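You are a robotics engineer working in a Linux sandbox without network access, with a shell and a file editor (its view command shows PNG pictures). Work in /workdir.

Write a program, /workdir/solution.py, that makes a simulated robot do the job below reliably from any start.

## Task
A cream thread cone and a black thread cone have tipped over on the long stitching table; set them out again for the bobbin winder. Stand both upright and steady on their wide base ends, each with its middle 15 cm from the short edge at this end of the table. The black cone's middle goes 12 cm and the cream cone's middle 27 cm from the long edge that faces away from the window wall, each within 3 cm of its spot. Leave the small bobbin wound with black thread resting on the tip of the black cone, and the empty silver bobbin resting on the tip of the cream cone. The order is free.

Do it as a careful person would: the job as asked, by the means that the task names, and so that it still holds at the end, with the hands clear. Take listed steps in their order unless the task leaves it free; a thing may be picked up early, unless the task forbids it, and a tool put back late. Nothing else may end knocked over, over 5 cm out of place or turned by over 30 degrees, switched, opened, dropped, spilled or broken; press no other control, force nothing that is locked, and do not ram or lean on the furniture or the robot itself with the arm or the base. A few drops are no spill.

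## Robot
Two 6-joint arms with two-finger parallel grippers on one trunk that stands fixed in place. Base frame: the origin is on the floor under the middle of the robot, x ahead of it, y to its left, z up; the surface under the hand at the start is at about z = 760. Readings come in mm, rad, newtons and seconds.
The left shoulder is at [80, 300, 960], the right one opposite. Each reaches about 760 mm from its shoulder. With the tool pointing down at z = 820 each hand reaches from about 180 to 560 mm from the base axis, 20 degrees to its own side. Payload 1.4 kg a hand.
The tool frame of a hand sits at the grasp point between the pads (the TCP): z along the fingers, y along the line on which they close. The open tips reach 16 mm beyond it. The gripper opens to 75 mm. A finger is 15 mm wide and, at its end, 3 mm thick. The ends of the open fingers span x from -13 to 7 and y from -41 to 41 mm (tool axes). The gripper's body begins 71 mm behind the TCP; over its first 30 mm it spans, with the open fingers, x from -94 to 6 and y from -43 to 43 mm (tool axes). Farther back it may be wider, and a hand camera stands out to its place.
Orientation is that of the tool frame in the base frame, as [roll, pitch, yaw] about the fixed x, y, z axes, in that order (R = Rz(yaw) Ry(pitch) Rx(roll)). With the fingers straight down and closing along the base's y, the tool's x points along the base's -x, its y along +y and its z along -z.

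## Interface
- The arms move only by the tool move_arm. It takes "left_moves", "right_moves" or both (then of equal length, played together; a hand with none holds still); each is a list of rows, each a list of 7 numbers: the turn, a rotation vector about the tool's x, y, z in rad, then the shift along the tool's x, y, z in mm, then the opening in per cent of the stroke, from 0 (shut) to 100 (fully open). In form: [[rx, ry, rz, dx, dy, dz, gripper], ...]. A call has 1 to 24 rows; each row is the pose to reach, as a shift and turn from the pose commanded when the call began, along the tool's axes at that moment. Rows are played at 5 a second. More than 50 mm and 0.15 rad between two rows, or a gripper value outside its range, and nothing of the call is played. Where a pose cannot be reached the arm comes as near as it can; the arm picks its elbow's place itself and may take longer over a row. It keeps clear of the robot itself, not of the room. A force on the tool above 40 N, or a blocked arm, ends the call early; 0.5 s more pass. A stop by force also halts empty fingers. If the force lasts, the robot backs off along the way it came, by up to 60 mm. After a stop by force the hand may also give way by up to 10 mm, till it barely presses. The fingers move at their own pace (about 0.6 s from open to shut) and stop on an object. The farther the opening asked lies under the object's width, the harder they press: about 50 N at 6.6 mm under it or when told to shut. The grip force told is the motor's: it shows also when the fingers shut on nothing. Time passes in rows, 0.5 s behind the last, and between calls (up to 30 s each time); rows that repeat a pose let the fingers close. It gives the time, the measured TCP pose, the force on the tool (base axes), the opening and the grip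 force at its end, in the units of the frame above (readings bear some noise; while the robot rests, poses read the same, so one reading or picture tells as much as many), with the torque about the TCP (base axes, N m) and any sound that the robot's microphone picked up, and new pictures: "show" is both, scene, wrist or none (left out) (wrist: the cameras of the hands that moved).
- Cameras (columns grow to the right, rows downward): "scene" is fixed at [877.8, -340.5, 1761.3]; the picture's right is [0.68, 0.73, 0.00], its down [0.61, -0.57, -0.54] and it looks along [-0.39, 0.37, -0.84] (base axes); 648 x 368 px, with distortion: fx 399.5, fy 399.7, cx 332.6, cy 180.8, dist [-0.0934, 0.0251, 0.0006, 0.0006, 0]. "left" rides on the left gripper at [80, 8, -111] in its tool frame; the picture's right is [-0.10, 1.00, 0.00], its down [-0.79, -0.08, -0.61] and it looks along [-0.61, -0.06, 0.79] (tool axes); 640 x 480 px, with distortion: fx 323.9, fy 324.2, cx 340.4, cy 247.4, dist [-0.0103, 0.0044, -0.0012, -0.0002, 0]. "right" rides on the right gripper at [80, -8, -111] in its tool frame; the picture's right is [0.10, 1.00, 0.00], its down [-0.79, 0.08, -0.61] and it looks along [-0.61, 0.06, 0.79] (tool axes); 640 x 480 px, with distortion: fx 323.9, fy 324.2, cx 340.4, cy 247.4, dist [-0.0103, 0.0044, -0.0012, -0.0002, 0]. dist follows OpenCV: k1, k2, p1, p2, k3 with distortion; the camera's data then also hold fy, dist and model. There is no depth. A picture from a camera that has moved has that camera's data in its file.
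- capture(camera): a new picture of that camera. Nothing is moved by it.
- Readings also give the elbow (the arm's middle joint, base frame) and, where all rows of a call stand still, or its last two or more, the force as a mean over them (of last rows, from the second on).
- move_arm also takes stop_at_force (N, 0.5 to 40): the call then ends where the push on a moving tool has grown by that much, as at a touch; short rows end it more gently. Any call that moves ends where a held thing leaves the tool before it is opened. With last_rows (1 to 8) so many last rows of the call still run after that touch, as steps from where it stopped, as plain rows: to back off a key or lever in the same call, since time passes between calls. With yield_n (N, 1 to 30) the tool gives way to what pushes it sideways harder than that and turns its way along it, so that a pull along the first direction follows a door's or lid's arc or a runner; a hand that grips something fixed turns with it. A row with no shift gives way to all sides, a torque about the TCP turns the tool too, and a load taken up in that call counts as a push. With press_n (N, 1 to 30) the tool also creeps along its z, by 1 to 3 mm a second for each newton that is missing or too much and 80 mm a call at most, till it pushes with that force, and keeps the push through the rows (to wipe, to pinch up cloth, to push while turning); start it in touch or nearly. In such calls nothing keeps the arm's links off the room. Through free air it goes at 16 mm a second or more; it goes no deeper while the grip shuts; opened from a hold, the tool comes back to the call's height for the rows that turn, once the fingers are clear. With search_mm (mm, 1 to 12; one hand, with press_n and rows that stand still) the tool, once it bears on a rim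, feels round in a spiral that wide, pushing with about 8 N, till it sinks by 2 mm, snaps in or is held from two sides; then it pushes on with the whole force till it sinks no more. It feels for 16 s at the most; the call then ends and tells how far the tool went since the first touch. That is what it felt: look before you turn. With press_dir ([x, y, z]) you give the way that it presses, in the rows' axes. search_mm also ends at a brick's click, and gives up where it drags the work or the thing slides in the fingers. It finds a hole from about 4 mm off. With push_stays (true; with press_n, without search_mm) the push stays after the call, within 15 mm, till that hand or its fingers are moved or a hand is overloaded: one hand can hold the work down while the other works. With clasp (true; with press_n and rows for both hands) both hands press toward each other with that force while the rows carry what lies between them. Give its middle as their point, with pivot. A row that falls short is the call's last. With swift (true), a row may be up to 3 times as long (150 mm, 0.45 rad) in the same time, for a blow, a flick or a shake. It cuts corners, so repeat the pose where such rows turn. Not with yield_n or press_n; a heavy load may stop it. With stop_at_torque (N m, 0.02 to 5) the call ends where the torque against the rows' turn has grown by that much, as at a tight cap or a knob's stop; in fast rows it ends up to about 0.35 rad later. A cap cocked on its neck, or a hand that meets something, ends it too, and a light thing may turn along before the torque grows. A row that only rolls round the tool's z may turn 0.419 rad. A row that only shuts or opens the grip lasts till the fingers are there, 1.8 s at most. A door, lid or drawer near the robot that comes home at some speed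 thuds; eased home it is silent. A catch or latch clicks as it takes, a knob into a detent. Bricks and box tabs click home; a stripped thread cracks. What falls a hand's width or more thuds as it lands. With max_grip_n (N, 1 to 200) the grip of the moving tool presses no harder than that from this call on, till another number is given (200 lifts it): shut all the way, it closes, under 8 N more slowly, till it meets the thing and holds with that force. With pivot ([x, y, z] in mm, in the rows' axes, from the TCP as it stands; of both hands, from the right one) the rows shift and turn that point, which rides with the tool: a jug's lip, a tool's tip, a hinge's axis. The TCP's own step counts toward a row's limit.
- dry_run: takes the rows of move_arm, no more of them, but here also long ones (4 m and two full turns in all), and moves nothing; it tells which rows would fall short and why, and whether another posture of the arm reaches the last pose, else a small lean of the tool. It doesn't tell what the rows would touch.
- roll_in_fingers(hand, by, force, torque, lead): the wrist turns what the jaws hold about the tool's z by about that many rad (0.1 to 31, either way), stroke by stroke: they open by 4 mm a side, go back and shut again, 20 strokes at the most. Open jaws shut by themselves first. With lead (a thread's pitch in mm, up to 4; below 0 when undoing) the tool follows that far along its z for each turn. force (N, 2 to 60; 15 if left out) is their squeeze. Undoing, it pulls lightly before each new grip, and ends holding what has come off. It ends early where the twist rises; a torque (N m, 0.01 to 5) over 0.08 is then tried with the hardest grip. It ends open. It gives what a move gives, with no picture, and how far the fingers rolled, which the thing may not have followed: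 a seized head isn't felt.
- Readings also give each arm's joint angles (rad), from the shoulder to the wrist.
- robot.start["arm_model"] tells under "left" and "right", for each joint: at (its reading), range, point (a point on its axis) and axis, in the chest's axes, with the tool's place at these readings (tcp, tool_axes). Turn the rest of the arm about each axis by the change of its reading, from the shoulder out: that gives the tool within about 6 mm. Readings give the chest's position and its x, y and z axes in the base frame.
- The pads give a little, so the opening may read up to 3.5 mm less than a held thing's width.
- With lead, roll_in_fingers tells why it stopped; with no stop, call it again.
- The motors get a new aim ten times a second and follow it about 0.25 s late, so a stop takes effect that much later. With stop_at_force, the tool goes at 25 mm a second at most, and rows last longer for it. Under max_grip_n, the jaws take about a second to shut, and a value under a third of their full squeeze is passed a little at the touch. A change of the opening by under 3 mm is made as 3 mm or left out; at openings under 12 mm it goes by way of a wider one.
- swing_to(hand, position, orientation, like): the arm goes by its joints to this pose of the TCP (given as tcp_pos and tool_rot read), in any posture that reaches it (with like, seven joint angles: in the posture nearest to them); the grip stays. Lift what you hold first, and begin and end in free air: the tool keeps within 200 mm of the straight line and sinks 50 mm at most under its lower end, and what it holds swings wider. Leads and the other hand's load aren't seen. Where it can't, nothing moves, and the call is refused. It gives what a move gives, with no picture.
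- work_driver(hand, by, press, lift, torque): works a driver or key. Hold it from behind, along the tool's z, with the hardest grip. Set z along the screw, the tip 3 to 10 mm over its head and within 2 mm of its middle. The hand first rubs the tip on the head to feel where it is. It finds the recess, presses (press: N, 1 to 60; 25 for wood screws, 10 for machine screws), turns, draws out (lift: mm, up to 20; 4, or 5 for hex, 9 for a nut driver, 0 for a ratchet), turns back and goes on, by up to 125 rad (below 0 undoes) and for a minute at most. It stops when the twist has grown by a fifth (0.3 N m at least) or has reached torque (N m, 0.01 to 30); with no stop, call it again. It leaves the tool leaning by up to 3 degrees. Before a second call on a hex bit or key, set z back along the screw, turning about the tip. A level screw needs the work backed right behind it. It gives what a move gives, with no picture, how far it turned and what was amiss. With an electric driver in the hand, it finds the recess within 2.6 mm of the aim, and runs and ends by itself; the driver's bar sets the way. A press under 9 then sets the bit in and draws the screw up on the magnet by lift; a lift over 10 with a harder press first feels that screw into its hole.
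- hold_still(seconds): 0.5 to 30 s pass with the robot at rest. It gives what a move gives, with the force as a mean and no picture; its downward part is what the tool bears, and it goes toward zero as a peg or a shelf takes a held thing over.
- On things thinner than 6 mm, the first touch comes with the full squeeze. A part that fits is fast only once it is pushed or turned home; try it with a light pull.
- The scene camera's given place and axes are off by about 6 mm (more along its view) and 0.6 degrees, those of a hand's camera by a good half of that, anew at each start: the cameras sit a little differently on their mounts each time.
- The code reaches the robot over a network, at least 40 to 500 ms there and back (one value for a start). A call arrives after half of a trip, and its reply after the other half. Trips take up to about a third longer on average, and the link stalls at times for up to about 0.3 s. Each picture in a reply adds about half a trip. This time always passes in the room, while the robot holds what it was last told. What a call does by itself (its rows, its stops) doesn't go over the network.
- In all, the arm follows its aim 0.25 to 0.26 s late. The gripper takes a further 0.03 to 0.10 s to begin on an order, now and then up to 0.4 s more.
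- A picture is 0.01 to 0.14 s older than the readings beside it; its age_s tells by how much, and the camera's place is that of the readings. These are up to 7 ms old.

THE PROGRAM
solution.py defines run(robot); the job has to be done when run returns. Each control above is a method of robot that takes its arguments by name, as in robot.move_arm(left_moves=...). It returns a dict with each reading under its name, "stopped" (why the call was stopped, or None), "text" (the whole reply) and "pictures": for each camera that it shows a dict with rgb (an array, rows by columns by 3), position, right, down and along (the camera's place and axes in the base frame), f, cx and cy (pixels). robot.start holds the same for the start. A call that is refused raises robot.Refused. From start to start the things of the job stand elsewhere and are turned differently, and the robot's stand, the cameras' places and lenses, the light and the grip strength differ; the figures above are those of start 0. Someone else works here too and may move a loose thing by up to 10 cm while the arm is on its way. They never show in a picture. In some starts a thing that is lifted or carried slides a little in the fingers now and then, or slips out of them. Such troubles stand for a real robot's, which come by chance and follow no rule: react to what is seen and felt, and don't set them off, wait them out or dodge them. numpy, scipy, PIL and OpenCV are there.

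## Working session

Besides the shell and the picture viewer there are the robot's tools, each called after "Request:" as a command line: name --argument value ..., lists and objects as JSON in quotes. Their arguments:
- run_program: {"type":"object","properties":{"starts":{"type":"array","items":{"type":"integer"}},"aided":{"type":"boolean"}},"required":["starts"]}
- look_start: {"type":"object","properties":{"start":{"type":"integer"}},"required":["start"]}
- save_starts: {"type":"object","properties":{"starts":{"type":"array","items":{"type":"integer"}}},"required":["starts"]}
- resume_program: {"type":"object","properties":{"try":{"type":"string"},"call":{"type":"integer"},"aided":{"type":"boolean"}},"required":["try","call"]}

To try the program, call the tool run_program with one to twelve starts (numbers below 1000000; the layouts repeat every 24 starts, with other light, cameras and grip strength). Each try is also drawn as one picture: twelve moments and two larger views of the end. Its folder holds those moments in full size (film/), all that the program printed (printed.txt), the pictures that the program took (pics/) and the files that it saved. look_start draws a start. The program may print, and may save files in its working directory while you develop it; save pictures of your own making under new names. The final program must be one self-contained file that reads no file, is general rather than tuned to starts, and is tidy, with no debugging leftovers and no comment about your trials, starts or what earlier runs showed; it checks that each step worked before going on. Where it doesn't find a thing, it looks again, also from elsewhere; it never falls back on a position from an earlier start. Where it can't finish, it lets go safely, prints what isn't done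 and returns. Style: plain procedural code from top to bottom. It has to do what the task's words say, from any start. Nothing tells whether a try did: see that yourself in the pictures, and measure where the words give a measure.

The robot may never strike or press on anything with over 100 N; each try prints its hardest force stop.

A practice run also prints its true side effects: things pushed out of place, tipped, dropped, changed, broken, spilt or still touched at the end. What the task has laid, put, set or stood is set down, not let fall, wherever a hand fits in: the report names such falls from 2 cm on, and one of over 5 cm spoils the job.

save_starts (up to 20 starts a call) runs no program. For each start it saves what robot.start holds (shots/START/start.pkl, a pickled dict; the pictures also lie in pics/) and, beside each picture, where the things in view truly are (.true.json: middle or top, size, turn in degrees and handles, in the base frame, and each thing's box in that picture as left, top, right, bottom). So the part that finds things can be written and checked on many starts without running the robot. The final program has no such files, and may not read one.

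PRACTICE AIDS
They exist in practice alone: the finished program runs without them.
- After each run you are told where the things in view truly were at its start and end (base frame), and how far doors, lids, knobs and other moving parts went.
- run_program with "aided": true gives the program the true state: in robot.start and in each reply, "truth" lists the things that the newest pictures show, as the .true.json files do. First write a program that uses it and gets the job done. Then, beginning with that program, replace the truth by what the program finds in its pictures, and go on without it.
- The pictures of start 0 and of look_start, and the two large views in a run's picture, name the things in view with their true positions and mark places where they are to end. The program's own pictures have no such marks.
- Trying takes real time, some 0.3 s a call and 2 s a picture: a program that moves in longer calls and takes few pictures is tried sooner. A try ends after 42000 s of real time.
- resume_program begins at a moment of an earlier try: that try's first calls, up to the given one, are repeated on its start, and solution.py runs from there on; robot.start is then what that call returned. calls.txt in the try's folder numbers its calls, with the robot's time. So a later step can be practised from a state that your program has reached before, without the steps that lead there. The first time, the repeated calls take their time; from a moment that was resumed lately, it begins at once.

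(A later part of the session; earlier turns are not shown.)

```bash
cd /workdir/dev && ls -la && wc -l p*.py && cat build.sh && cat hook1.py && cat lg.sh
```

```text
total 63508
drwxr-xr-x 9 agent agent     4096 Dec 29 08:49 .
drwxr-xr-x 7 agent agent     4096 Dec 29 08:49 ..
-rw-r--r-- 1 agent agent     3345 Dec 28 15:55 base0.py
-rwxr-xr-x 1 agent agent      312 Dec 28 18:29 build.sh
-rw-r--r-- 1 agent agent    19573 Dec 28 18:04 conefits.pkl
-rw-r--r-- 1 agent agent     5304 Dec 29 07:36 dbg.py
-rw-r--r-- 1 agent agent     4301 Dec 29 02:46 e.py
-rw-r--r-- 1 agent agent      689 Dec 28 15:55 e1.py
-rw-r--r-- 1 agent agent     2052 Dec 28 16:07 e2.py
-rw-r--r-- 1 agent agent     1126 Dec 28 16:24 e3.py
-rw-r--r-- 1 agent agent     5234 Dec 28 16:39 e4.py
-rw-r--r-- 1 agent agent    11540 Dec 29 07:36 e5.py
-rw-r--r-- 1 agent agent      721 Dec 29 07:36 e6.py
-rw-r--r-- 1 agent agent     1472 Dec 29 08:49 e7.py
-rw-r--r-- 1 agent agent      133 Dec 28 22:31 ed.py
-rw-r--r-- 1 agent agent   142453 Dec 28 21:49 errs.pkl
-rw-r--r-- 1 agent agent    75171 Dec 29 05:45 final_027.py
-rw-r--r-- 1 agent agent 27334519 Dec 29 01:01 glare0.pkl
-rw-r--r-- 1 agent agent 14906447 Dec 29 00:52 glare1.pkl
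-rw-r--r-- 1 agent agent      560 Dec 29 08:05 hook1.py
-rw-r--r-- 1 agent agent      694 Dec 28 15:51 kin0.py
-rwxr-xr-x 1 agent agent      389 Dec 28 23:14 lg.sh
-rw-r--r-- 1 agent agent      948 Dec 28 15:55 mont.py
-rw-r--r-- 1 agent agent     3275 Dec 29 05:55 n1.py
-rw-r--r-- 1 agent agent     2224 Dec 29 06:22 n2.py
-rw-r--r-- 1 agent agent  6278906 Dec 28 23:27 names0.pkl
-rw-r--r-- 1 agent agent  6495448 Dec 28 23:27 names1.pkl
-rw-r--r-- 1 agent agent     6867 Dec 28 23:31 nn0.pkl
-rw-r--r-- 1 agent agent     7797 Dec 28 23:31 nn1.pkl
-rw-r--r-- 1 agent agent     3801 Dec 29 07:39 o1.txt
-rw-r--r-- 1 agent agent     4296 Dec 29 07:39 o2.txt
-rw-r--r-- 1 agent agent     3419 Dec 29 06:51 off.py
drwxr-xr-x 2 agent agent     4096 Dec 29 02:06 old1
drwxr-xr-x 2 agent agent     4096 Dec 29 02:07 old2
drwxr-xr-x 2 agent agent     4096 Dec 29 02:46 old3
drwxr-xr-x 2 agent agent     4096 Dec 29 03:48 old4
drwxr-xr-x 2 agent agent     4096 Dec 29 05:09 old5
drwxr-xr-x 2 agent agent     4096 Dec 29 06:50 old6
drwxr-xr-x 2 agent agent     4096 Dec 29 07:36 old7
-rw-r--r-- 1 agent agent     3610 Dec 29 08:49 p0_head.py
-rw-r--r-- 1 agent agent    17202 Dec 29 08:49 p1_motion.py
-rw-r--r-- 1 agent agent    17554 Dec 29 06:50 p2_vision.py
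-rw-r--r-- 1 agent agent    20583 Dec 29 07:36 p3_find.py
-rw-r--r-- 1 agent agent    23944 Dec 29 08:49 p4_job.py
-rw-r--r-- 1 agent agent  8762511 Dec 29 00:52 rows57.pkl
-rw-r--r-- 1 agent agent   108051 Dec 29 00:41 scenefits.pkl
-rw-r--r-- 1 agent agent   189113 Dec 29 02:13 scenefits2.pkl
-rw-r--r-- 1 agent agent      555 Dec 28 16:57 show.py
-rw-r--r-- 1 agent agent      490 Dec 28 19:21 sv.py
-rw-r--r-- 1 agent agent      801 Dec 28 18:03 t1.py
-rw-r--r-- 1 agent agent     1526 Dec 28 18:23 t10.py
-rw-r--r-- 1 agent agent     1387 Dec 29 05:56 t100.py
-rw-r--r-- 1 agent agent      462 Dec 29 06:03 t101.py
-rw-r--r-- 1 agent agent     1231 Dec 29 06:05 t102.py
-rw-r--r-- 1 agent agent     1063 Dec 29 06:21 t103.py
-rw-r--r-- 1 agent agent      779 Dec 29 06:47 t104.py
-rw-r--r-- 1 agent agent      597 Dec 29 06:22 t105.py
-rw-r--r-- 1 agent agent     1367 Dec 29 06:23 t106.py
-rw-r--r-- 1 agent agent     1554 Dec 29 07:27 t107.py
-rw-r--r-- 1 agent agent      828 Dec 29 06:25 t108.py
-rw-r--r-- 1 agent agent      817 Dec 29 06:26 t109.py
-rw-r--r-- 1 agent agent      314 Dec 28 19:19 t11.py
-rw-r--r-- 1 agent agent      875 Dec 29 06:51 t110.py
-rw-r--r-- 1 agent agent      727 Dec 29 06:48 t111.py
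-rw-r--r-- 1 agent agent      929 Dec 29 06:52 t112.py
-rw-r--r-- 1 agent agent     1199 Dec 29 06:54 t113.py
-rw-r--r-- 1 agent agent      437 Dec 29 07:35 t120.py
-rw-r--r-- 1 agent agent      925 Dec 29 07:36 t121.py
-rw-r--r-- 1 agent agent      791 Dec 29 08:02 t122.py
-rw-r--r-- 1 agent agent     1310 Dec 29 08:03 t123.py
-rw-r--r-- 1 agent agent      971 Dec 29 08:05 t124.py
-rw-r--r-- 1 agent agent      941 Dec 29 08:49 t125.py
-rw-r--r-- 1 agent agent     1762 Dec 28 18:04 t2.py
-rw-r--r-- 1 agent agent      382 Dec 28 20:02 t20.py
-rw-r--r-- 1 agent agent      560 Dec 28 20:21 t21.py
-rw-r--r-- 1 agent agent     1240 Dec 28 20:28 t22.py
-rw-r--r-- 1 agent agent      602 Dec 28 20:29 t23.py
-rw-r--r-- 1 agent agent      900 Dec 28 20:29 t24.py
-rw-r--r-- 1 agent agent     2027 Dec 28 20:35 t25.py
-rw-r--r-- 1 agent agent     3097 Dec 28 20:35 t26.py
-rw-r--r-- 1 agent agent      769 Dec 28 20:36 t27.py
-rw-r--r-- 1 agent agent     1092 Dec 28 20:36 t28.py
-rw-r--r-- 1 agent agent      562 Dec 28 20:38 t29.py
-rw-r--r-- 1 agent agent      992 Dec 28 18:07 t3.py
-rw-r--r-- 1 agent agent      392 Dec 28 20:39 t30.py
-rw-r--r-- 1 agent agent      943 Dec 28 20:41 t31.py
-rw-r--r-- 1 agent agent      805 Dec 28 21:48 t32.py
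-rw-r--r-- 1 agent agent      349 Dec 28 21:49 t33.py
-rw-r--r-- 1 agent agent     1749 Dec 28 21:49 t34.py
-rw-r--r-- 1 agent agent      868 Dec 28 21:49 t35.py
-rw-r--r-- 1 agent agent      598 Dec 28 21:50 t36.py
-rw-r--r-- 1 agent agent      445 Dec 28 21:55 t37.py
-rw-r--r-- 1 agent agent      750 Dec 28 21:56 t38.py
-rw-r--r-- 1 agent agent      387 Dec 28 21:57 t39.py
-rw-r--r-- 1 agent agent      790 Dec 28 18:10 t4.py
-rw-r--r-- 1 agent agent      576 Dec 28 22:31 t40.py
-rw-r--r-- 1 agent agent      982 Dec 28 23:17 t41.py
-rw-r--r-- 1 agent agent     1299 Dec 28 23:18 t42.py
-rw-r--r-- 1 agent agent     1113 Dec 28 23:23 t43.py
-rw-r--r-- 1 agent agent     1574 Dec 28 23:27 t44.py
-rw-r--r-- 1 agent agent      733 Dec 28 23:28 t45.py
-rw-r--r-- 1 agent agent      966 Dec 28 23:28 t46.py
-rw-r--r-- 1 agent agent      547 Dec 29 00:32 t47.py
-rw-r--r-- 1 agent agent      332 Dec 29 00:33 t48.py
-rw-r--r-- 1 agent agent     1828 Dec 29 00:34 t49.py
-rw-r--r-- 1 agent agent      588 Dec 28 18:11 t5.py
-rw-r--r-- 1 agent agent     1816 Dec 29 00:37 t50.py
-rw-r--r-- 1 agent agent      600 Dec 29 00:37 t51.py
-rw-r--r-- 1 agent agent     1579 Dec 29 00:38 t52.py
-rw-r--r-- 1 agent agent      907 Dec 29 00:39 t53.py
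-rw-r--r-- 1 agent agent     2100 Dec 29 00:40 t54.py
-rw-r--r-- 1 agent agent      759 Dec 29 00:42 t55.py
-rw-r--r-- 1 agent agent     1647 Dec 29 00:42 t56.py
-rw-r--r-- 1 agent agent     1865 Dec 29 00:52 t57.py
-rw-r--r-- 1 agent agent      664 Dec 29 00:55 t58.py
-rw-r--r-- 1 agent agent     1040 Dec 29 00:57 t59.py
-rw-r--r-- 1 agent agent      856 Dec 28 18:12 t6.py
-rw-r--r-- 1 agent agent     1036 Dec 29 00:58 t60.py
-rw-r--r-- 1 agent agent     1316 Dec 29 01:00 t61.py
-rw-r--r-- 1 agent agent     1048 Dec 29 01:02 t62.py
-rw-r--r-- 1 agent agent      820 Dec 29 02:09 t63.py
-rw-r--r-- 1 agent agent      633 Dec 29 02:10 t64.py
-rw-r--r-- 1 agent agent      568 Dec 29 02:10 t65.py
-rw-r--r-- 1 agent agent     1837 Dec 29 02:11 t66.py
-rw-r--r-- 1 agent agent      849 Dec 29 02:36 t67.py
-rw-r--r-- 1 agent agent      632 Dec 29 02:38 t68.py
-rw-r--r-- 1 agent agent      882 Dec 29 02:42 t69.py
-rw-r--r-- 1 agent agent     1691 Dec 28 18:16 t7.py
-rw-r--r-- 1 agent agent      789 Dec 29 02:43 t70.py
-rw-r--r-- 1 agent agent     1010 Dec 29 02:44 t71.py
-rw-r--r-- 1 agent agent     1409 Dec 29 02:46 t72.py
-rw-r--r-- 1 agent agent     1743 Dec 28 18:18 t8.py
-rw-r--r-- 1 agent agent      589 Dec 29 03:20 t80.py
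-rw-r--r-- 1 agent agent     1001 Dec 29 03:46 t81.py
-rw-r--r-- 1 agent agent      784 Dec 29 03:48 t82.py
-rw-r--r-- 1 agent agent     1310 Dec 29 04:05 t83.py
-rw-r--r-- 1 agent agent      950 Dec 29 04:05 t84.py
-rw-r--r-- 1 agent agent      841 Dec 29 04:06 t85.py
-rw-r--r-- 1 agent agent     1214 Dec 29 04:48 t86.py
-rw-r--r-- 1 agent agent     1344 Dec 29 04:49 t87.py
-rw-r--r-- 1 agent agent     1271 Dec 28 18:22 t9.py
-rw-r--r-- 1 agent agent     1293 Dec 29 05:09 t90.py
-rw-r--r-- 1 agent agent      629 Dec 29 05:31 t91.py
-rw-r--r-- 1 agent agent      951 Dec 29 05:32 t92.py
-rw-r--r-- 1 agent agent     1656 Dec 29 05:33 t93.py
-rw-r--r-- 1 agent agent      809 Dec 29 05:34 t94.py
-rw-r--r-- 1 agent agent      764 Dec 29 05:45 t95.py
-rw-r--r-- 1 agent agent      944 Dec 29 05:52 t96.py
-rw-r--r-- 1 agent agent     1166 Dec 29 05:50 t97.py
-rw-r--r-- 1 agent agent      821 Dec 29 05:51 t98.py
-rw-r--r-- 1 agent agent     1339 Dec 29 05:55 t99.py
-rw-r--r-- 1 agent agent      751 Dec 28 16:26 v0.py
-rw-r--r-- 1 agent agent     1387 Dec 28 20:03 x1.py
-rw-r--r-- 1 agent agent     1678 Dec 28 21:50 x2.py
-rw-r--r-- 1 agent agent     1315 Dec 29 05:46 x3.py
   77 p0_head.py
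  401 p1_motion.py
  318 p2_vision.py
  399 p3_find.py
  512 p4_job.py
 1707 total
#!/bin/bash
cd /workdir/dev
if [ "$1" = final ]; then cat p0_head.py p1_motion.py p2_vision.py p3_find.py p4_job.py > ../solution.py
else cat p0_head.py p1_motion.py p2_vision.py p3_find.py p4_job.py dbg.py > ../solution.py; fi
python3 -m py_compile ../solution.py && wc -l ../solution.py; rm -rf ../__pycache__


_set_bobbin, _review = set_bobbin, review
_H = SimpleNamespace(a=0, b=0)


def set_bobbin(job, name):
    if not _H.a:
        _H.a = 1
        log("HOOK falsify notes")
        for n, d in (("black", [65., 35., 0]), ("cream", [60., -45., 0])):
            t = job.things[n]
            job.things[n] = Thing(shape=CONE, centre=t.centre + d, axis=t.axis)
    return _set_bobbin(job, name)


def review(job):
    if not _H.b:
        _H.b = 1
        log("HOOK move goals")
        SPOTS.update(black=(190., 100.), cream=(120., 310.))
    return _review(job)
#!/bin/bash
# lg.sh run [from-regex] : condensed log ; T=1 keeps truth
f=$(ls -d /workdir/runs/*$1)/log.txt
if [ -n "$MV" ]; then cat $f; else grep -v -E "  mv |touch_down|sight -> None \[(0.0, )?0.0\]|_in -> $" $f; fi | if [ -n "$T" ]; then sed -E 's/\.0//g'; else sed -E 's/TRUE.*//'; fi | sed -E 's/, .mounts.*//; s/\|[0-9]+\]/]/' | awk -v p="${2:-.}" '$0~p{f=1} f' | cut -c1-${W:-170}
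```

```bash
cd /workdir/dev && cat p0_head.py p1_motion.py
```

```text
"""Stand two tipped thread cones on their spots and rest a bobbin on the tip of each.

Lengths are in mm and angles in rad, in the robot's base frame unless said otherwise.
"""
from itertools import islice, product
from types import SimpleNamespace

import cv2
import numpy as np
from scipy import ndimage
from scipy.spatial.distance import cdist
from scipy.spatial.transform import Rotation

UP = np.array([0.0, 0.0, 1.0])
TABLE_Z = 760.0
TABLE_WIDTH = 600.0
BEVEL = 5.0  # of the table's edges
TOP_INSET = 3.0  # to the scene camera, the light part of the top ends this far inside the edges

# Places on the table: distance from the short edge, distance from the long edge away from the window.
SPOTS = {"black": (150.0, 120.0), "cream": (150.0, 270.0)}
RAIL_POST = (100.0, 557.0)
RAIL_HEIGHT = 450.0
CONE_OF = {"wound": "black", "empty": "cream"}
TITLES = {"black": "black cone", "cream": "cream cone", "wound": "wound bobbin", "empty": "empty bobbin"}

# Outlines of the round things: (height above the middle, radius), from the foot to the top.
CONE = np.array([(-62.5, 32.7), (-57.5, 32.2), (45.5, 22.2), (51.5, 10.8), (62.5, 10.8)])
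SOME_BOBBIN = np.array([(-5.75, 12.1), (5.75, 12.1)])
BOBBINS = {
    "wound": np.array([(-5.5, 11.5), (-4.5, 11.5), (-4.5, 10.3), (4.5, 10.3), (4.5, 11.5), (5.5, 11.5)]),
    "empty": np.array([(-6.0, 12.9), (-4.8, 12.9), (-4.8, 4.0), (4.8, 4.0), (4.8, 12.9), (6.0, 12.9)]),
}
LYING_TILT = np.radians(96.0)
LYING_HEIGHT = 27.0
BOBBIN_IN_TOOL = np.array([1.0, 0.0, 11.0])
BETWEEN_BOBBINS = 23.9  # held, the wound bobbin reads narrower than this and the empty one wider

# The least share of an outline that has to lie on a picture's edges: for a find, where a thing is expected,
# for a bobbin on a tip, and for a held cone in the scene camera's picture.
FIRST_MATCH = 0.44
CONE_MATCH = 0.36
BOBBIN_MATCH = 0.28
TIP_MATCH = 0.47
HELD_MATCH = 0.3
SIDE_LOOSENESS = np.array([15.0, 15.0, 10.0, 0.08, 0.08, 0.2])
TABLE_LOOSENESS = np.array([25.0, 25.0, 12.0, 0.1, 0.1, 0.1])
MOST_SHIFT = 45.0  # a hand's readings and the table's noted place do not disagree by more

LOOKING_SIDES = (0.2, 0.8, -0.5)  # headings; the window's glare is least in the first
GLARE_HEADING = -0.55  # turned further to the window, a camera sees a bobbin's top as white as the table
WIDE_LOOKS = (110.0, 280.0, 420.0)  # distances from the short edge
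OVERVIEWS = {"black": (175.0, 200.0, 130.0, 270.0), "cream": (270.0, 225.0, 320.0)}  # distances from the long edge
OVER_CONES = 150.0  # at this height over the table, a hand passes over cones and their bobbins wherever they stand
ROOM_ASIDE = {"aside": 125.0, "anywhere": 70.0}  # how far from all else a thing is put down for these errands
AMPLE_ROOM = 5.0
MOST_ATTEMPTS = 8

SIDE = {"left": 1.0, "right": -1.0}
OTHER_HAND = {"left": "right", "right": "left"}
STROKE = 75.0
CAMERA_IN_TOOL = np.array([80.0, 0.0, -111.0])
JOINT_LOW = np.array([-1.6, -0.9, 0.42, -1.48, -1.3, -1.98])
JOINT_HIGH = np.array([1.6, 2.0, 2.85, 1.48, 1.3, 1.98])
LOOSE_ELBOW = 0.8  # stretched beyond this, the arm sways
ELBOW_BERTH = 34.0  # the elbow is wider than the links; the rail gets this much more room from them
SEEMING_TILT = 0.14  # a level thing may seem tilted by so much, since the hand is not turned quite as it reads
MOST_LAG = 24.0
JOINT_FRICTION = np.array([0.004, 0.011, 0.009, 0.005, 0.007, 0.005])

# A round thing has a shape, a centre and an axis; one that was fitted to a picture also has a score and a merit.
Thing = SimpleNamespace


class Setback(Exception):
    """A step did not work; the robot has to look again before it goes on."""


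# ---------------------------------------------------------------- geometry of the arms

def unit(v):
    return v / np.maximum(np.linalg.norm(v, axis=-1, keepdims=True), 1e-9)


def level_distance(a, b):
    return np.linalg.norm((a - b)[..., :2], axis=-1)


def turn(axis, angle):
    """The rotation about the x, y or z axis."""
    i, j = {"x": (1, 2), "y": (2, 0), "z": (0, 1)}[axis]
    matrix = np.eye(3)
    matrix[i, i] = matrix[j, j] = np.cos(angle)
    matrix[j, i] = np.sin(angle)
    matrix[i, j] = -matrix[j, i]
    return matrix


def tool_axes(heading, lean):
    """Fingers down, their tips leaning towards the heading; the jaws close along a level line."""
    return turn("z", heading) @ turn("y", np.pi - lean)


def heading_of(axes):
    return np.arctan2(-axes[0, 1], axes[1, 1])


def lean_of(axes):
    return np.arccos(np.clip(-axes[2, 2], -1.0, 1.0))


def arm_foot(hand):
    return np.array([60.0, 300.0 * SIDE[hand], 960.0])


def bearing(hand, place):
    return np.arctan2(place[1] - arm_foot(hand)[1], place[0] - arm_foot(hand)[0])


def arm_points(hand, q):
    """Shoulder, elbow, end of the forearm, wrist motor and TCP, and the tool's axes, at these joint angles."""
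    swing = turn("z", q[0])
    pitch = swing @ turn("y", q[1] + q[2] + q[3])
    axes = pitch @ turn("x", q[4]) @ turn("z", q[5])
    shoulder = arm_foot(hand) + swing @ [20.0, 0.0, 0.0]
    elbow = shoulder + swing @ turn("y", q[1]) @ [0.0, 0.0, 264.0]
    forearm = elbow + swing @ turn("y", q[1] + q[2]) @ [-60.0, 0.0, 245.0]
    wrist = forearm + pitch @ [0.0, 0.0, 74.0]
    return shoulder, elbow, forearm, wrist + pitch @ [-55.0, 0.0, 0.0], wrist + axes @ [44.0, 0.0, 166.3], axes


def pose_at(hand, q):
    return arm_points(hand, q)[-2:]


def joints_for(hand, place, axes):
    """Joint angles for a pose of the tool; a pose that is too far gives the stretched arm."""
    wrist = place - axes @ [44.0, 0.0, 166.3] - arm_foot(hand)
    swing = np.arctan2(wrist[1], wrist[0])
    rest = turn("z", -swing) @ axes
    pitch = np.arctan2(rest[0, 2], rest[2, 2]) % (2 * np.pi)
    out = np.hypot(wrist[0], wrist[1]) - 20.0 - 74.0 * np.sin(pitch)
    up = wrist[2] - 74.0 * np.cos(pitch)
    upper, fore = 264.0, np.hypot(60.0, 245.0)
    bend = np.arccos(np.clip((out ** 2 + up ** 2 - upper ** 2 - fore ** 2) / (2 * upper * fore), -1, 1))
    shoulder = np.arctan2(out, up) - np.arctan2(fore * np.sin(bend), upper + fore * np.cos(bend))
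    elbow = bend + np.arctan2(60.0, 245.0)
    return np.array([swing, shoulder, elbow, pitch - shoulder - elbow,
                     -np.arcsin(np.clip(rest[1, 2], -1, 1)), np.arctan2(rest[1, 0], rest[1, 1])])


def in_range(q, spare=0.0):
    return bool(np.all(q >= JOINT_LOW + spare) and np.all(q <= JOINT_HIGH - spare))


def drawn_in(hand, place, axes, elbow):
    """This place, or one a little nearer to the arm's foot where the elbow would be stretched beyond this angle."""
    inward = unit((arm_foot(hand) - place + axes @ [44.0, 0.0, 166.3]) * [1, 1, 0])
    for shift in np.arange(15.0):
        if joints_for(hand, place + shift * inward, axes)[2] >= elbow:
            break
    return place + shift * inward


# ---------------------------------------------------------------- clearance; every body is a set of balls (x, y, z, r)

FINGER_BALLS = np.array([(4, 1.5, 13, 3), (-6, 1.5, 13, 3), (1, 3, -4, 6), (-14, 3, -4, 6), (-4, 8, -27, 11),
                         (-28, 8, -29, 11), (-9, 14, -54, 16), (-44, 14, -58, 16), (-78, 14, -64, 16)])
HAND_BALLS = np.array([(-20, 22, -86, 27), (-20, -22, -86, 27), (-68, 22, -86, 27), (-68, -22, -86, 27),
                       (-44, 0, -125, 34), (-44, 0, -166, 36), (10, 0, -111, 12), (45, 0, -111, 14),
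                       (84, 0, -114, 23)])
CROSSBAR_BALLS = np.array([(122, y, 830, 55) for y in range(-420, 421, 35)])


def balls(centres, radius):
    centres = np.atleast_2d(centres)
    return np.column_stack([centres, np.broadcast_to(radius, len(centres))])


def thing_balls(thing):
    if thing.shape is CONE:
        return balls(thing.centre + np.outer([-50, -25, 5, 32, 53], thing.axis), [34, 30, 27, 24, 13])
    return balls(thing.centre - 6.0 * thing.axis, 14.0)


def hand_balls(place, axes, opening):
    finger = FINGER_BALLS + [0, opening / 2, 0, 0]
    parts = np.vstack([finger, finger * [1, -1, 1, 1], HAND_BALLS])
    return balls(place + parts[:, :3] @ axes.T, parts[:, 3])


def arm_balls(hand, q, opening):
    shoulder, elbow, forearm, motor, place, axes = arm_points(hand, q)
    links = np.vstack([np.linspace(shoulder, elbow, 6), np.linspace(elbow, forearm, 8)[1:], motor])
    return np.vstack([hand_balls(place, axes, opening), balls(links, 42.0)])


def gap(some, others):
    if len(others) == 0:
        return np.inf
    return (cdist(some[:, :3], others[:, :3]) - some[:, 3:] - others[:, 3]).min()


def placed(thing, place, axes):
    """A thing given in the tool's frame, as it lies in the base frame."""
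    return Thing(shape=thing.shape, centre=place + axes @ thing.centre, axis=axes @ thing.axis)


def in_tool(thing, place, axes):
    return placed(thing, -axes.T @ place, axes.T)


def lowest(thing):
    slope = np.hypot(thing.axis[0], thing.axis[1])
    return thing.centre[2] + np.min(thing.shape[:, 0] * thing.axis[2] - thing.shape[:, 1] * slope)


def on_table(job, along, across, height=0.0):
    return job.corner + np.stack(np.broadcast_arrays(along, across, height), -1) @ job.table_axes


def table_margin(job, places):
    """How far inside the table's edges these places lie."""
    along, across, _ = np.moveaxis((places - job.corner) @ job.table_axes.T, -1, 0)
    return np.minimum(along, np.minimum(across, TABLE_WIDTH - across))


def spot(job, name):
    """Where the middle of this cone is to stand, as the hands read it."""
    return on_table(job, *SPOTS[name], CONE[-1, 0]) + job.spot_shift


def stands(thing):
    return thing.axis[2] > 0.9


def seat_on(cone):
    """Where the middle of a bobbin is when it rests on this cone's tip."""
    return cone.centre + (CONE[-1, 0] + 5.8) * cone.axis


def is_crowned(job, name):
    """Whether this is a cone that bears its bobbin, which then has no note of its own."""
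    return name in map(CONE_OF.get, job.done)


def obstacles(job, hand, but=()):
    """All that this arm has to keep off: the trunk, the other arm at its rest, the clutter and the job's things."""
    other = OTHER_HAND[hand]
    things = {name: thing for name, thing in job.things.items() if name not in but}
    return np.vstack([CROSSBAR_BALLS, arm_balls(other, joints_for(other, *rest_pose(job, other)), STROKE),
                      *job.clutter.values(), *map(thing_balls, things.values()),
                      *(balls(seat_on(things[name]), 14.0) for name in things if is_crowned(job, name))])


def clearance(job, hand, q, opening, around, load=None):
    """The least distance of the arm and its load from the table, the rail, its own upper arm and the balls around."""
    body = arm_balls(hand, q, opening)
    fingers = 2 * len(FINGER_BALLS)
    gripper, links = np.split(body, [fingers + len(HAND_BALLS)])
    if load is not None:
        gripper = np.vstack([gripper, thing_balls(placed(load, *pose_at(hand, q)))])
    return min(np.min(body[fingers:, 2] - body[fingers:, 3]) - TABLE_Z, gap(np.vstack([gripper, links]), around),
               gap(gripper, job.rail), 1.8 * (gap(links, job.rail) - ELBOW_BERTH), gap(gripper, links[:6]) - 15.0)


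def room_at(job, hand, places, axes, opening, around, load=None):
    """The least clearance with the tool at these places; -inf where the arm does not reach."""
    postures = [joints_for(hand, place, axes) for place in places]
    if not all(in_range(q, 0.04) for q in postures):
        return -np.inf
    return min(clearance(job, hand, q, opening, around, load) for q in postures)


def effort(job, hand, place, axes):
    """A cost for going to a pose from the present one, and for stretching the arm."""
    q = joints_for(hand, place, axes)
    return 0.3 * np.abs(q - joints_for(hand, *job.aim[hand])).max() + 5.0 * max(LOOSE_ELBOW - q[2], 0.0)


# ---------------------------------------------------------------- moving

def read_pose(job, hand):
    return (np.array(job.reply[hand + "_tcp_pos"]),
            Rotation.from_euler("xyz", job.reply[hand + "_tool_rot"]).as_matrix())


def take_new_aim(job, hand):
    """After a call that ended early the commanded pose is unknown: command the present one afresh."""
    place, axes = read_pose(job, hand)
    job.aim[hand] = (place, axes)
    try:
        job.reply = job.robot.swing_to(hand=hand, position=place.tolist(), orientation=job.reply[hand + "_tool_rot"],
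                                       like=job.reply[hand + "_joint angles"])
    except job.robot.Refused:
        job.reply = job.robot.hold_still(seconds=0.5)


def eased(rows):
    """These rows and three more, so that the soft arm starts and stops gently."""
    count = len(rows) + 3
    speeds = np.minimum(np.minimum(np.arange(count), np.arange(count)[::-1]) + 1, 4)
    at = np.cumsum(speeds) / speeds.sum() * len(rows)
    return np.column_stack([np.interp(at, np.arange(len(rows) + 1), np.r_[0.0, column]) for column in rows.T])


def follow(job, hand, poses, pace=30.0, **options):
    """Move the tool through these poses, by at most pace mm a row."""
    steps = [job.aim[hand]]
    for place, axes in poses:
        start, start_axes = steps[-1]
        spin = Rotation.from_matrix(start_axes.T @ axes).as_rotvec()
        count = int(max(np.linalg.norm(place - start) / pace, np.linalg.norm(spin) / 0.13)) + 1
        steps += [(start + (place - start) * share, start_axes @ Rotation.from_rotvec(spin * share).as_matrix())
                  for share in np.arange(1, count + 1) / count]
    for numbers in np.array_split(np.arange(1, len(steps)), (len(steps) + 19) // 21):
        (start, start_axes), part = job.aim[hand], [steps[number] for number in numbers]
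        rows = np.array([np.r_[Rotation.from_matrix(start_axes.T @ axes).as_rotvec(), start_axes.T @ (place - start)]
                         for place, axes in part])
        rows = [[*row, 100.0 * job.opening[hand] / STROKE] for row in (eased(rows) if len(rows) > 2 else rows).tolist()]
        job.reply = job.robot.move_arm(**{hand + "_moves": rows}, **options)
        job.aim[hand] = part[-1]
        if job.reply["stopped"] or "out of reach" in job.reply["text"]:
            reason = job.reply["stopped"] or "out of reach"
            take_new_aim(job, hand)
            raise Setback(f"the {hand} arm stopped: {reason}")
        if "leant on" in job.reply["text"]:
            job.rail = job.rail + [0, 0, 0, 2.0]
            raise Setback(f"the {hand} arm touches something")


def check_lag(job, hand):
    """The soft arm hardly feels a thing in its way, but it stays far behind its aim; that it sags is usual."""
    lag = read_pose(job, hand)[0] - job.aim[hand][0]
    if np.hypot(np.linalg.norm(lag[:2]), max(lag[2], 0.0)) > MOST_LAG:
        raise Setback(f"something is in the way of the {hand} arm")


def against_friction(hand, q_from, q_to, lead=JOINT_FRICTION):
    """The command that brings the sticky joints from one posture right up to another."""
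    return pose_at(hand, q_to + lead * np.clip((q_to - q_from) / 0.003, -1, 1))


def glide(job, hand, place, axes, pace=12.0, within=None):
    """A straight move; with `within` it is corrected till the reading is that near."""
    place = drawn_in(hand, place, axes, JOINT_LOW[2] + 0.05)
    goal = joints_for(hand, place, axes)
    if not in_range(goal, -0.035):
        raise Setback(f"the {hand} arm does not reach")
    q = joints_for(hand, *read_pose(job, hand))
    follow(job, hand, [against_friction(hand, q, goal)], pace)
    for _ in range(0 if within is None else 4):
        check_lag(job, hand)
        if np.linalg.norm(read_pose(job, hand)[0] - place) < within:
            break
        q = joints_for(hand, *read_pose(job, hand))
        strain = (joints_for(hand, *job.aim[hand]) - q) * np.sign(goal - q)
        lead = np.clip(strain, 0.4 * JOINT_FRICTION, 2.0 * JOINT_FRICTION)
        follow(job, hand, [against_friction(hand, q, goal, lead)], pace)


def height_over_table(job, hand, q, opening):
    place, axes = pose_at(hand, q)
    body = hand_balls(place, axes, opening)
    low = np.min(body[:, 2] - body[:, 3])
    if job.load[hand] is not None:
        low = min(low, lowest(placed(job.load[hand], place, axes)))
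    return low - TABLE_Z


def route(job, hand, place, axes, opening):
    """Postures up to this pose that keep clear; else None.

    They keep low, so that a load would not fall far; but cones that stand are passed over, as they may get moved.
    """
    def room(q):
        return clearance(job, hand, q, opening, around, job.load[hand])

    def at_height(q, height):
        for _ in range(3):
            radius = np.linalg.norm((pose_at(hand, q)[0] - arm_foot(hand))[:2])
            q = q - np.array([0, 1, 0, 0, 0, 0]) * (height - height_over_table(job, hand, q, opening)) / radius
        return q

    def between(a, b):
        length = np.linalg.norm(pose_at(hand, a)[0] - pose_at(hand, b)[0])
        return list(np.linspace(a, b, int(max(length / 24.0, np.abs(a - b).max() / 0.11)) + 2)[1:])

    start = np.clip(joints_for(hand, *job.aim[hand]), JOINT_LOW - 0.04, JOINT_HIGH + 0.04)
    goal, around = joints_for(hand, place, axes), obstacles(job, hand)
    wanted = min(22.0, room(start) - 2.0, room(goal) - 2.0)
    ends = [height_over_table(job, hand, q, opening) for q in (start, goal)]
    folded = np.clip((start + goal) / 2 + [0, -0.4, 0.4, 0, 0, 0], JOINT_LOW, JOINT_HIGH)
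    rolled_first, rolled_last = np.r_[start[:5], goal[5]], np.r_[goal[:5], start[5]]
    inward, tried = np.array([-0.5 * SIDE[hand], 0, 0, 0, 0, 0]), []
    levels = [0.0, 45.0, 85.0, 120.0, OVER_CONES, 200.0]
    if job.done and job.held not in SPOTS and level_distance(job.aim[hand][0], place) > 60.0:
        levels.sort(key=lambda level: abs(level - OVER_CONES))
    for via in ((start + goal) / 2, folded, rolled_first, rolled_last, goal + inward, start + inward):
        line = [start] + between(start, via) + between(via, goal)
        for level in levels:
            heights = np.maximum(np.linspace(*ends, len(line)), level)
            middle = [at_height(q, height) for q, height in zip(line, heights)]
            path = between(start, middle[0])[:-1] + middle + between(middle[-1], goal)
            least = min(room(q) if in_range(q, -0.05) else -np.inf for q in path)
            if least >= wanted:
                return path
            tried.append((least, path))
    least, path = max(tried, key=lambda entry: entry[0])
    return path if least > min(wanted, 6.0) - 2.0 else None


def go_along(job, hand, path):
    last = against_friction(hand, path[max(len(path) - 4, 0)], path[-1])
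    follow(job, hand, [pose_at(hand, q) for q in path[:-1]] + [last], pace=40.0)
    check_lag(job, hand)


def set_fingers(job, hand, opening, **options):
    job.opening[hand] = opening
    follow(job, hand, [job.aim[hand]] * 2, **options)


def relax(job, hand):
    """Command the pose that the tool has, so that it neither presses nor springs when it lets go."""
    follow(job, hand, [read_pose(job, hand)])


def touch_down(job, hand, place, axes):
    """Lower the tool to a pose and on in small steps, till the soft arm stays behind because it touches."""
    height = np.inf
    for depth in (3.0, 9.0, 15.0, 21.0, 27.0):
        glide(job, hand, place - depth * UP, axes, pace=7.0)
        before, height = height, read_pose(job, hand)[0][2]
        if height > max(before - 2.0, place[2] - depth + 5.0):
            return
    raise Setback("nothing was there to bear on")


def rise(job, hand, height):
    """Go up, as far towards this height as the arm reaches without touching the rail."""
    place, axes = read_pose(job, hand)
    start = joints_for(hand, place, axes)
    least = min(clearance(job, hand, start, STROKE, []), 0.0) - 15.0
    for step in np.arange(height, 0.0, -5.0):
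        above = drawn_in(hand, place + step * UP, axes, min(start[2], LOOSE_ELBOW))
        q = joints_for(hand, above, axes)
        if in_range(q, -0.03) and clearance(job, hand, q, STROKE, []) > least:
            return glide(job, hand, above, axes)


def rise_over_cones(job, hand):
    q = joints_for(hand, *read_pose(job, hand))
    rise(job, hand, OVER_CONES - height_over_table(job, hand, q, job.opening[hand]))


def rest_pose(job, hand):
    """Drawn back out of the scene camera's view of the table."""
    return job.rest[hand], tool_axes(bearing(hand, job.rest[hand]), 0.0)


def park(job, hand, shift=np.zeros(3)):
    place, axes = rest_pose(job, hand)
    if np.linalg.norm(job.aim[hand][0] - place - shift) > 20.0:
        path = route(job, hand, place + shift, axes, job.opening[hand])
        if path is None:
            raise Setback(f"there is no clear way back for the {hand} arm")
        go_along(job, hand, path)


def park_both(job):
    for hand in SIDE:
        park(job, hand)


def make_way(job, hand):
    """One arm works at a time."""
    park(job, OTHER_HAND[hand])
```

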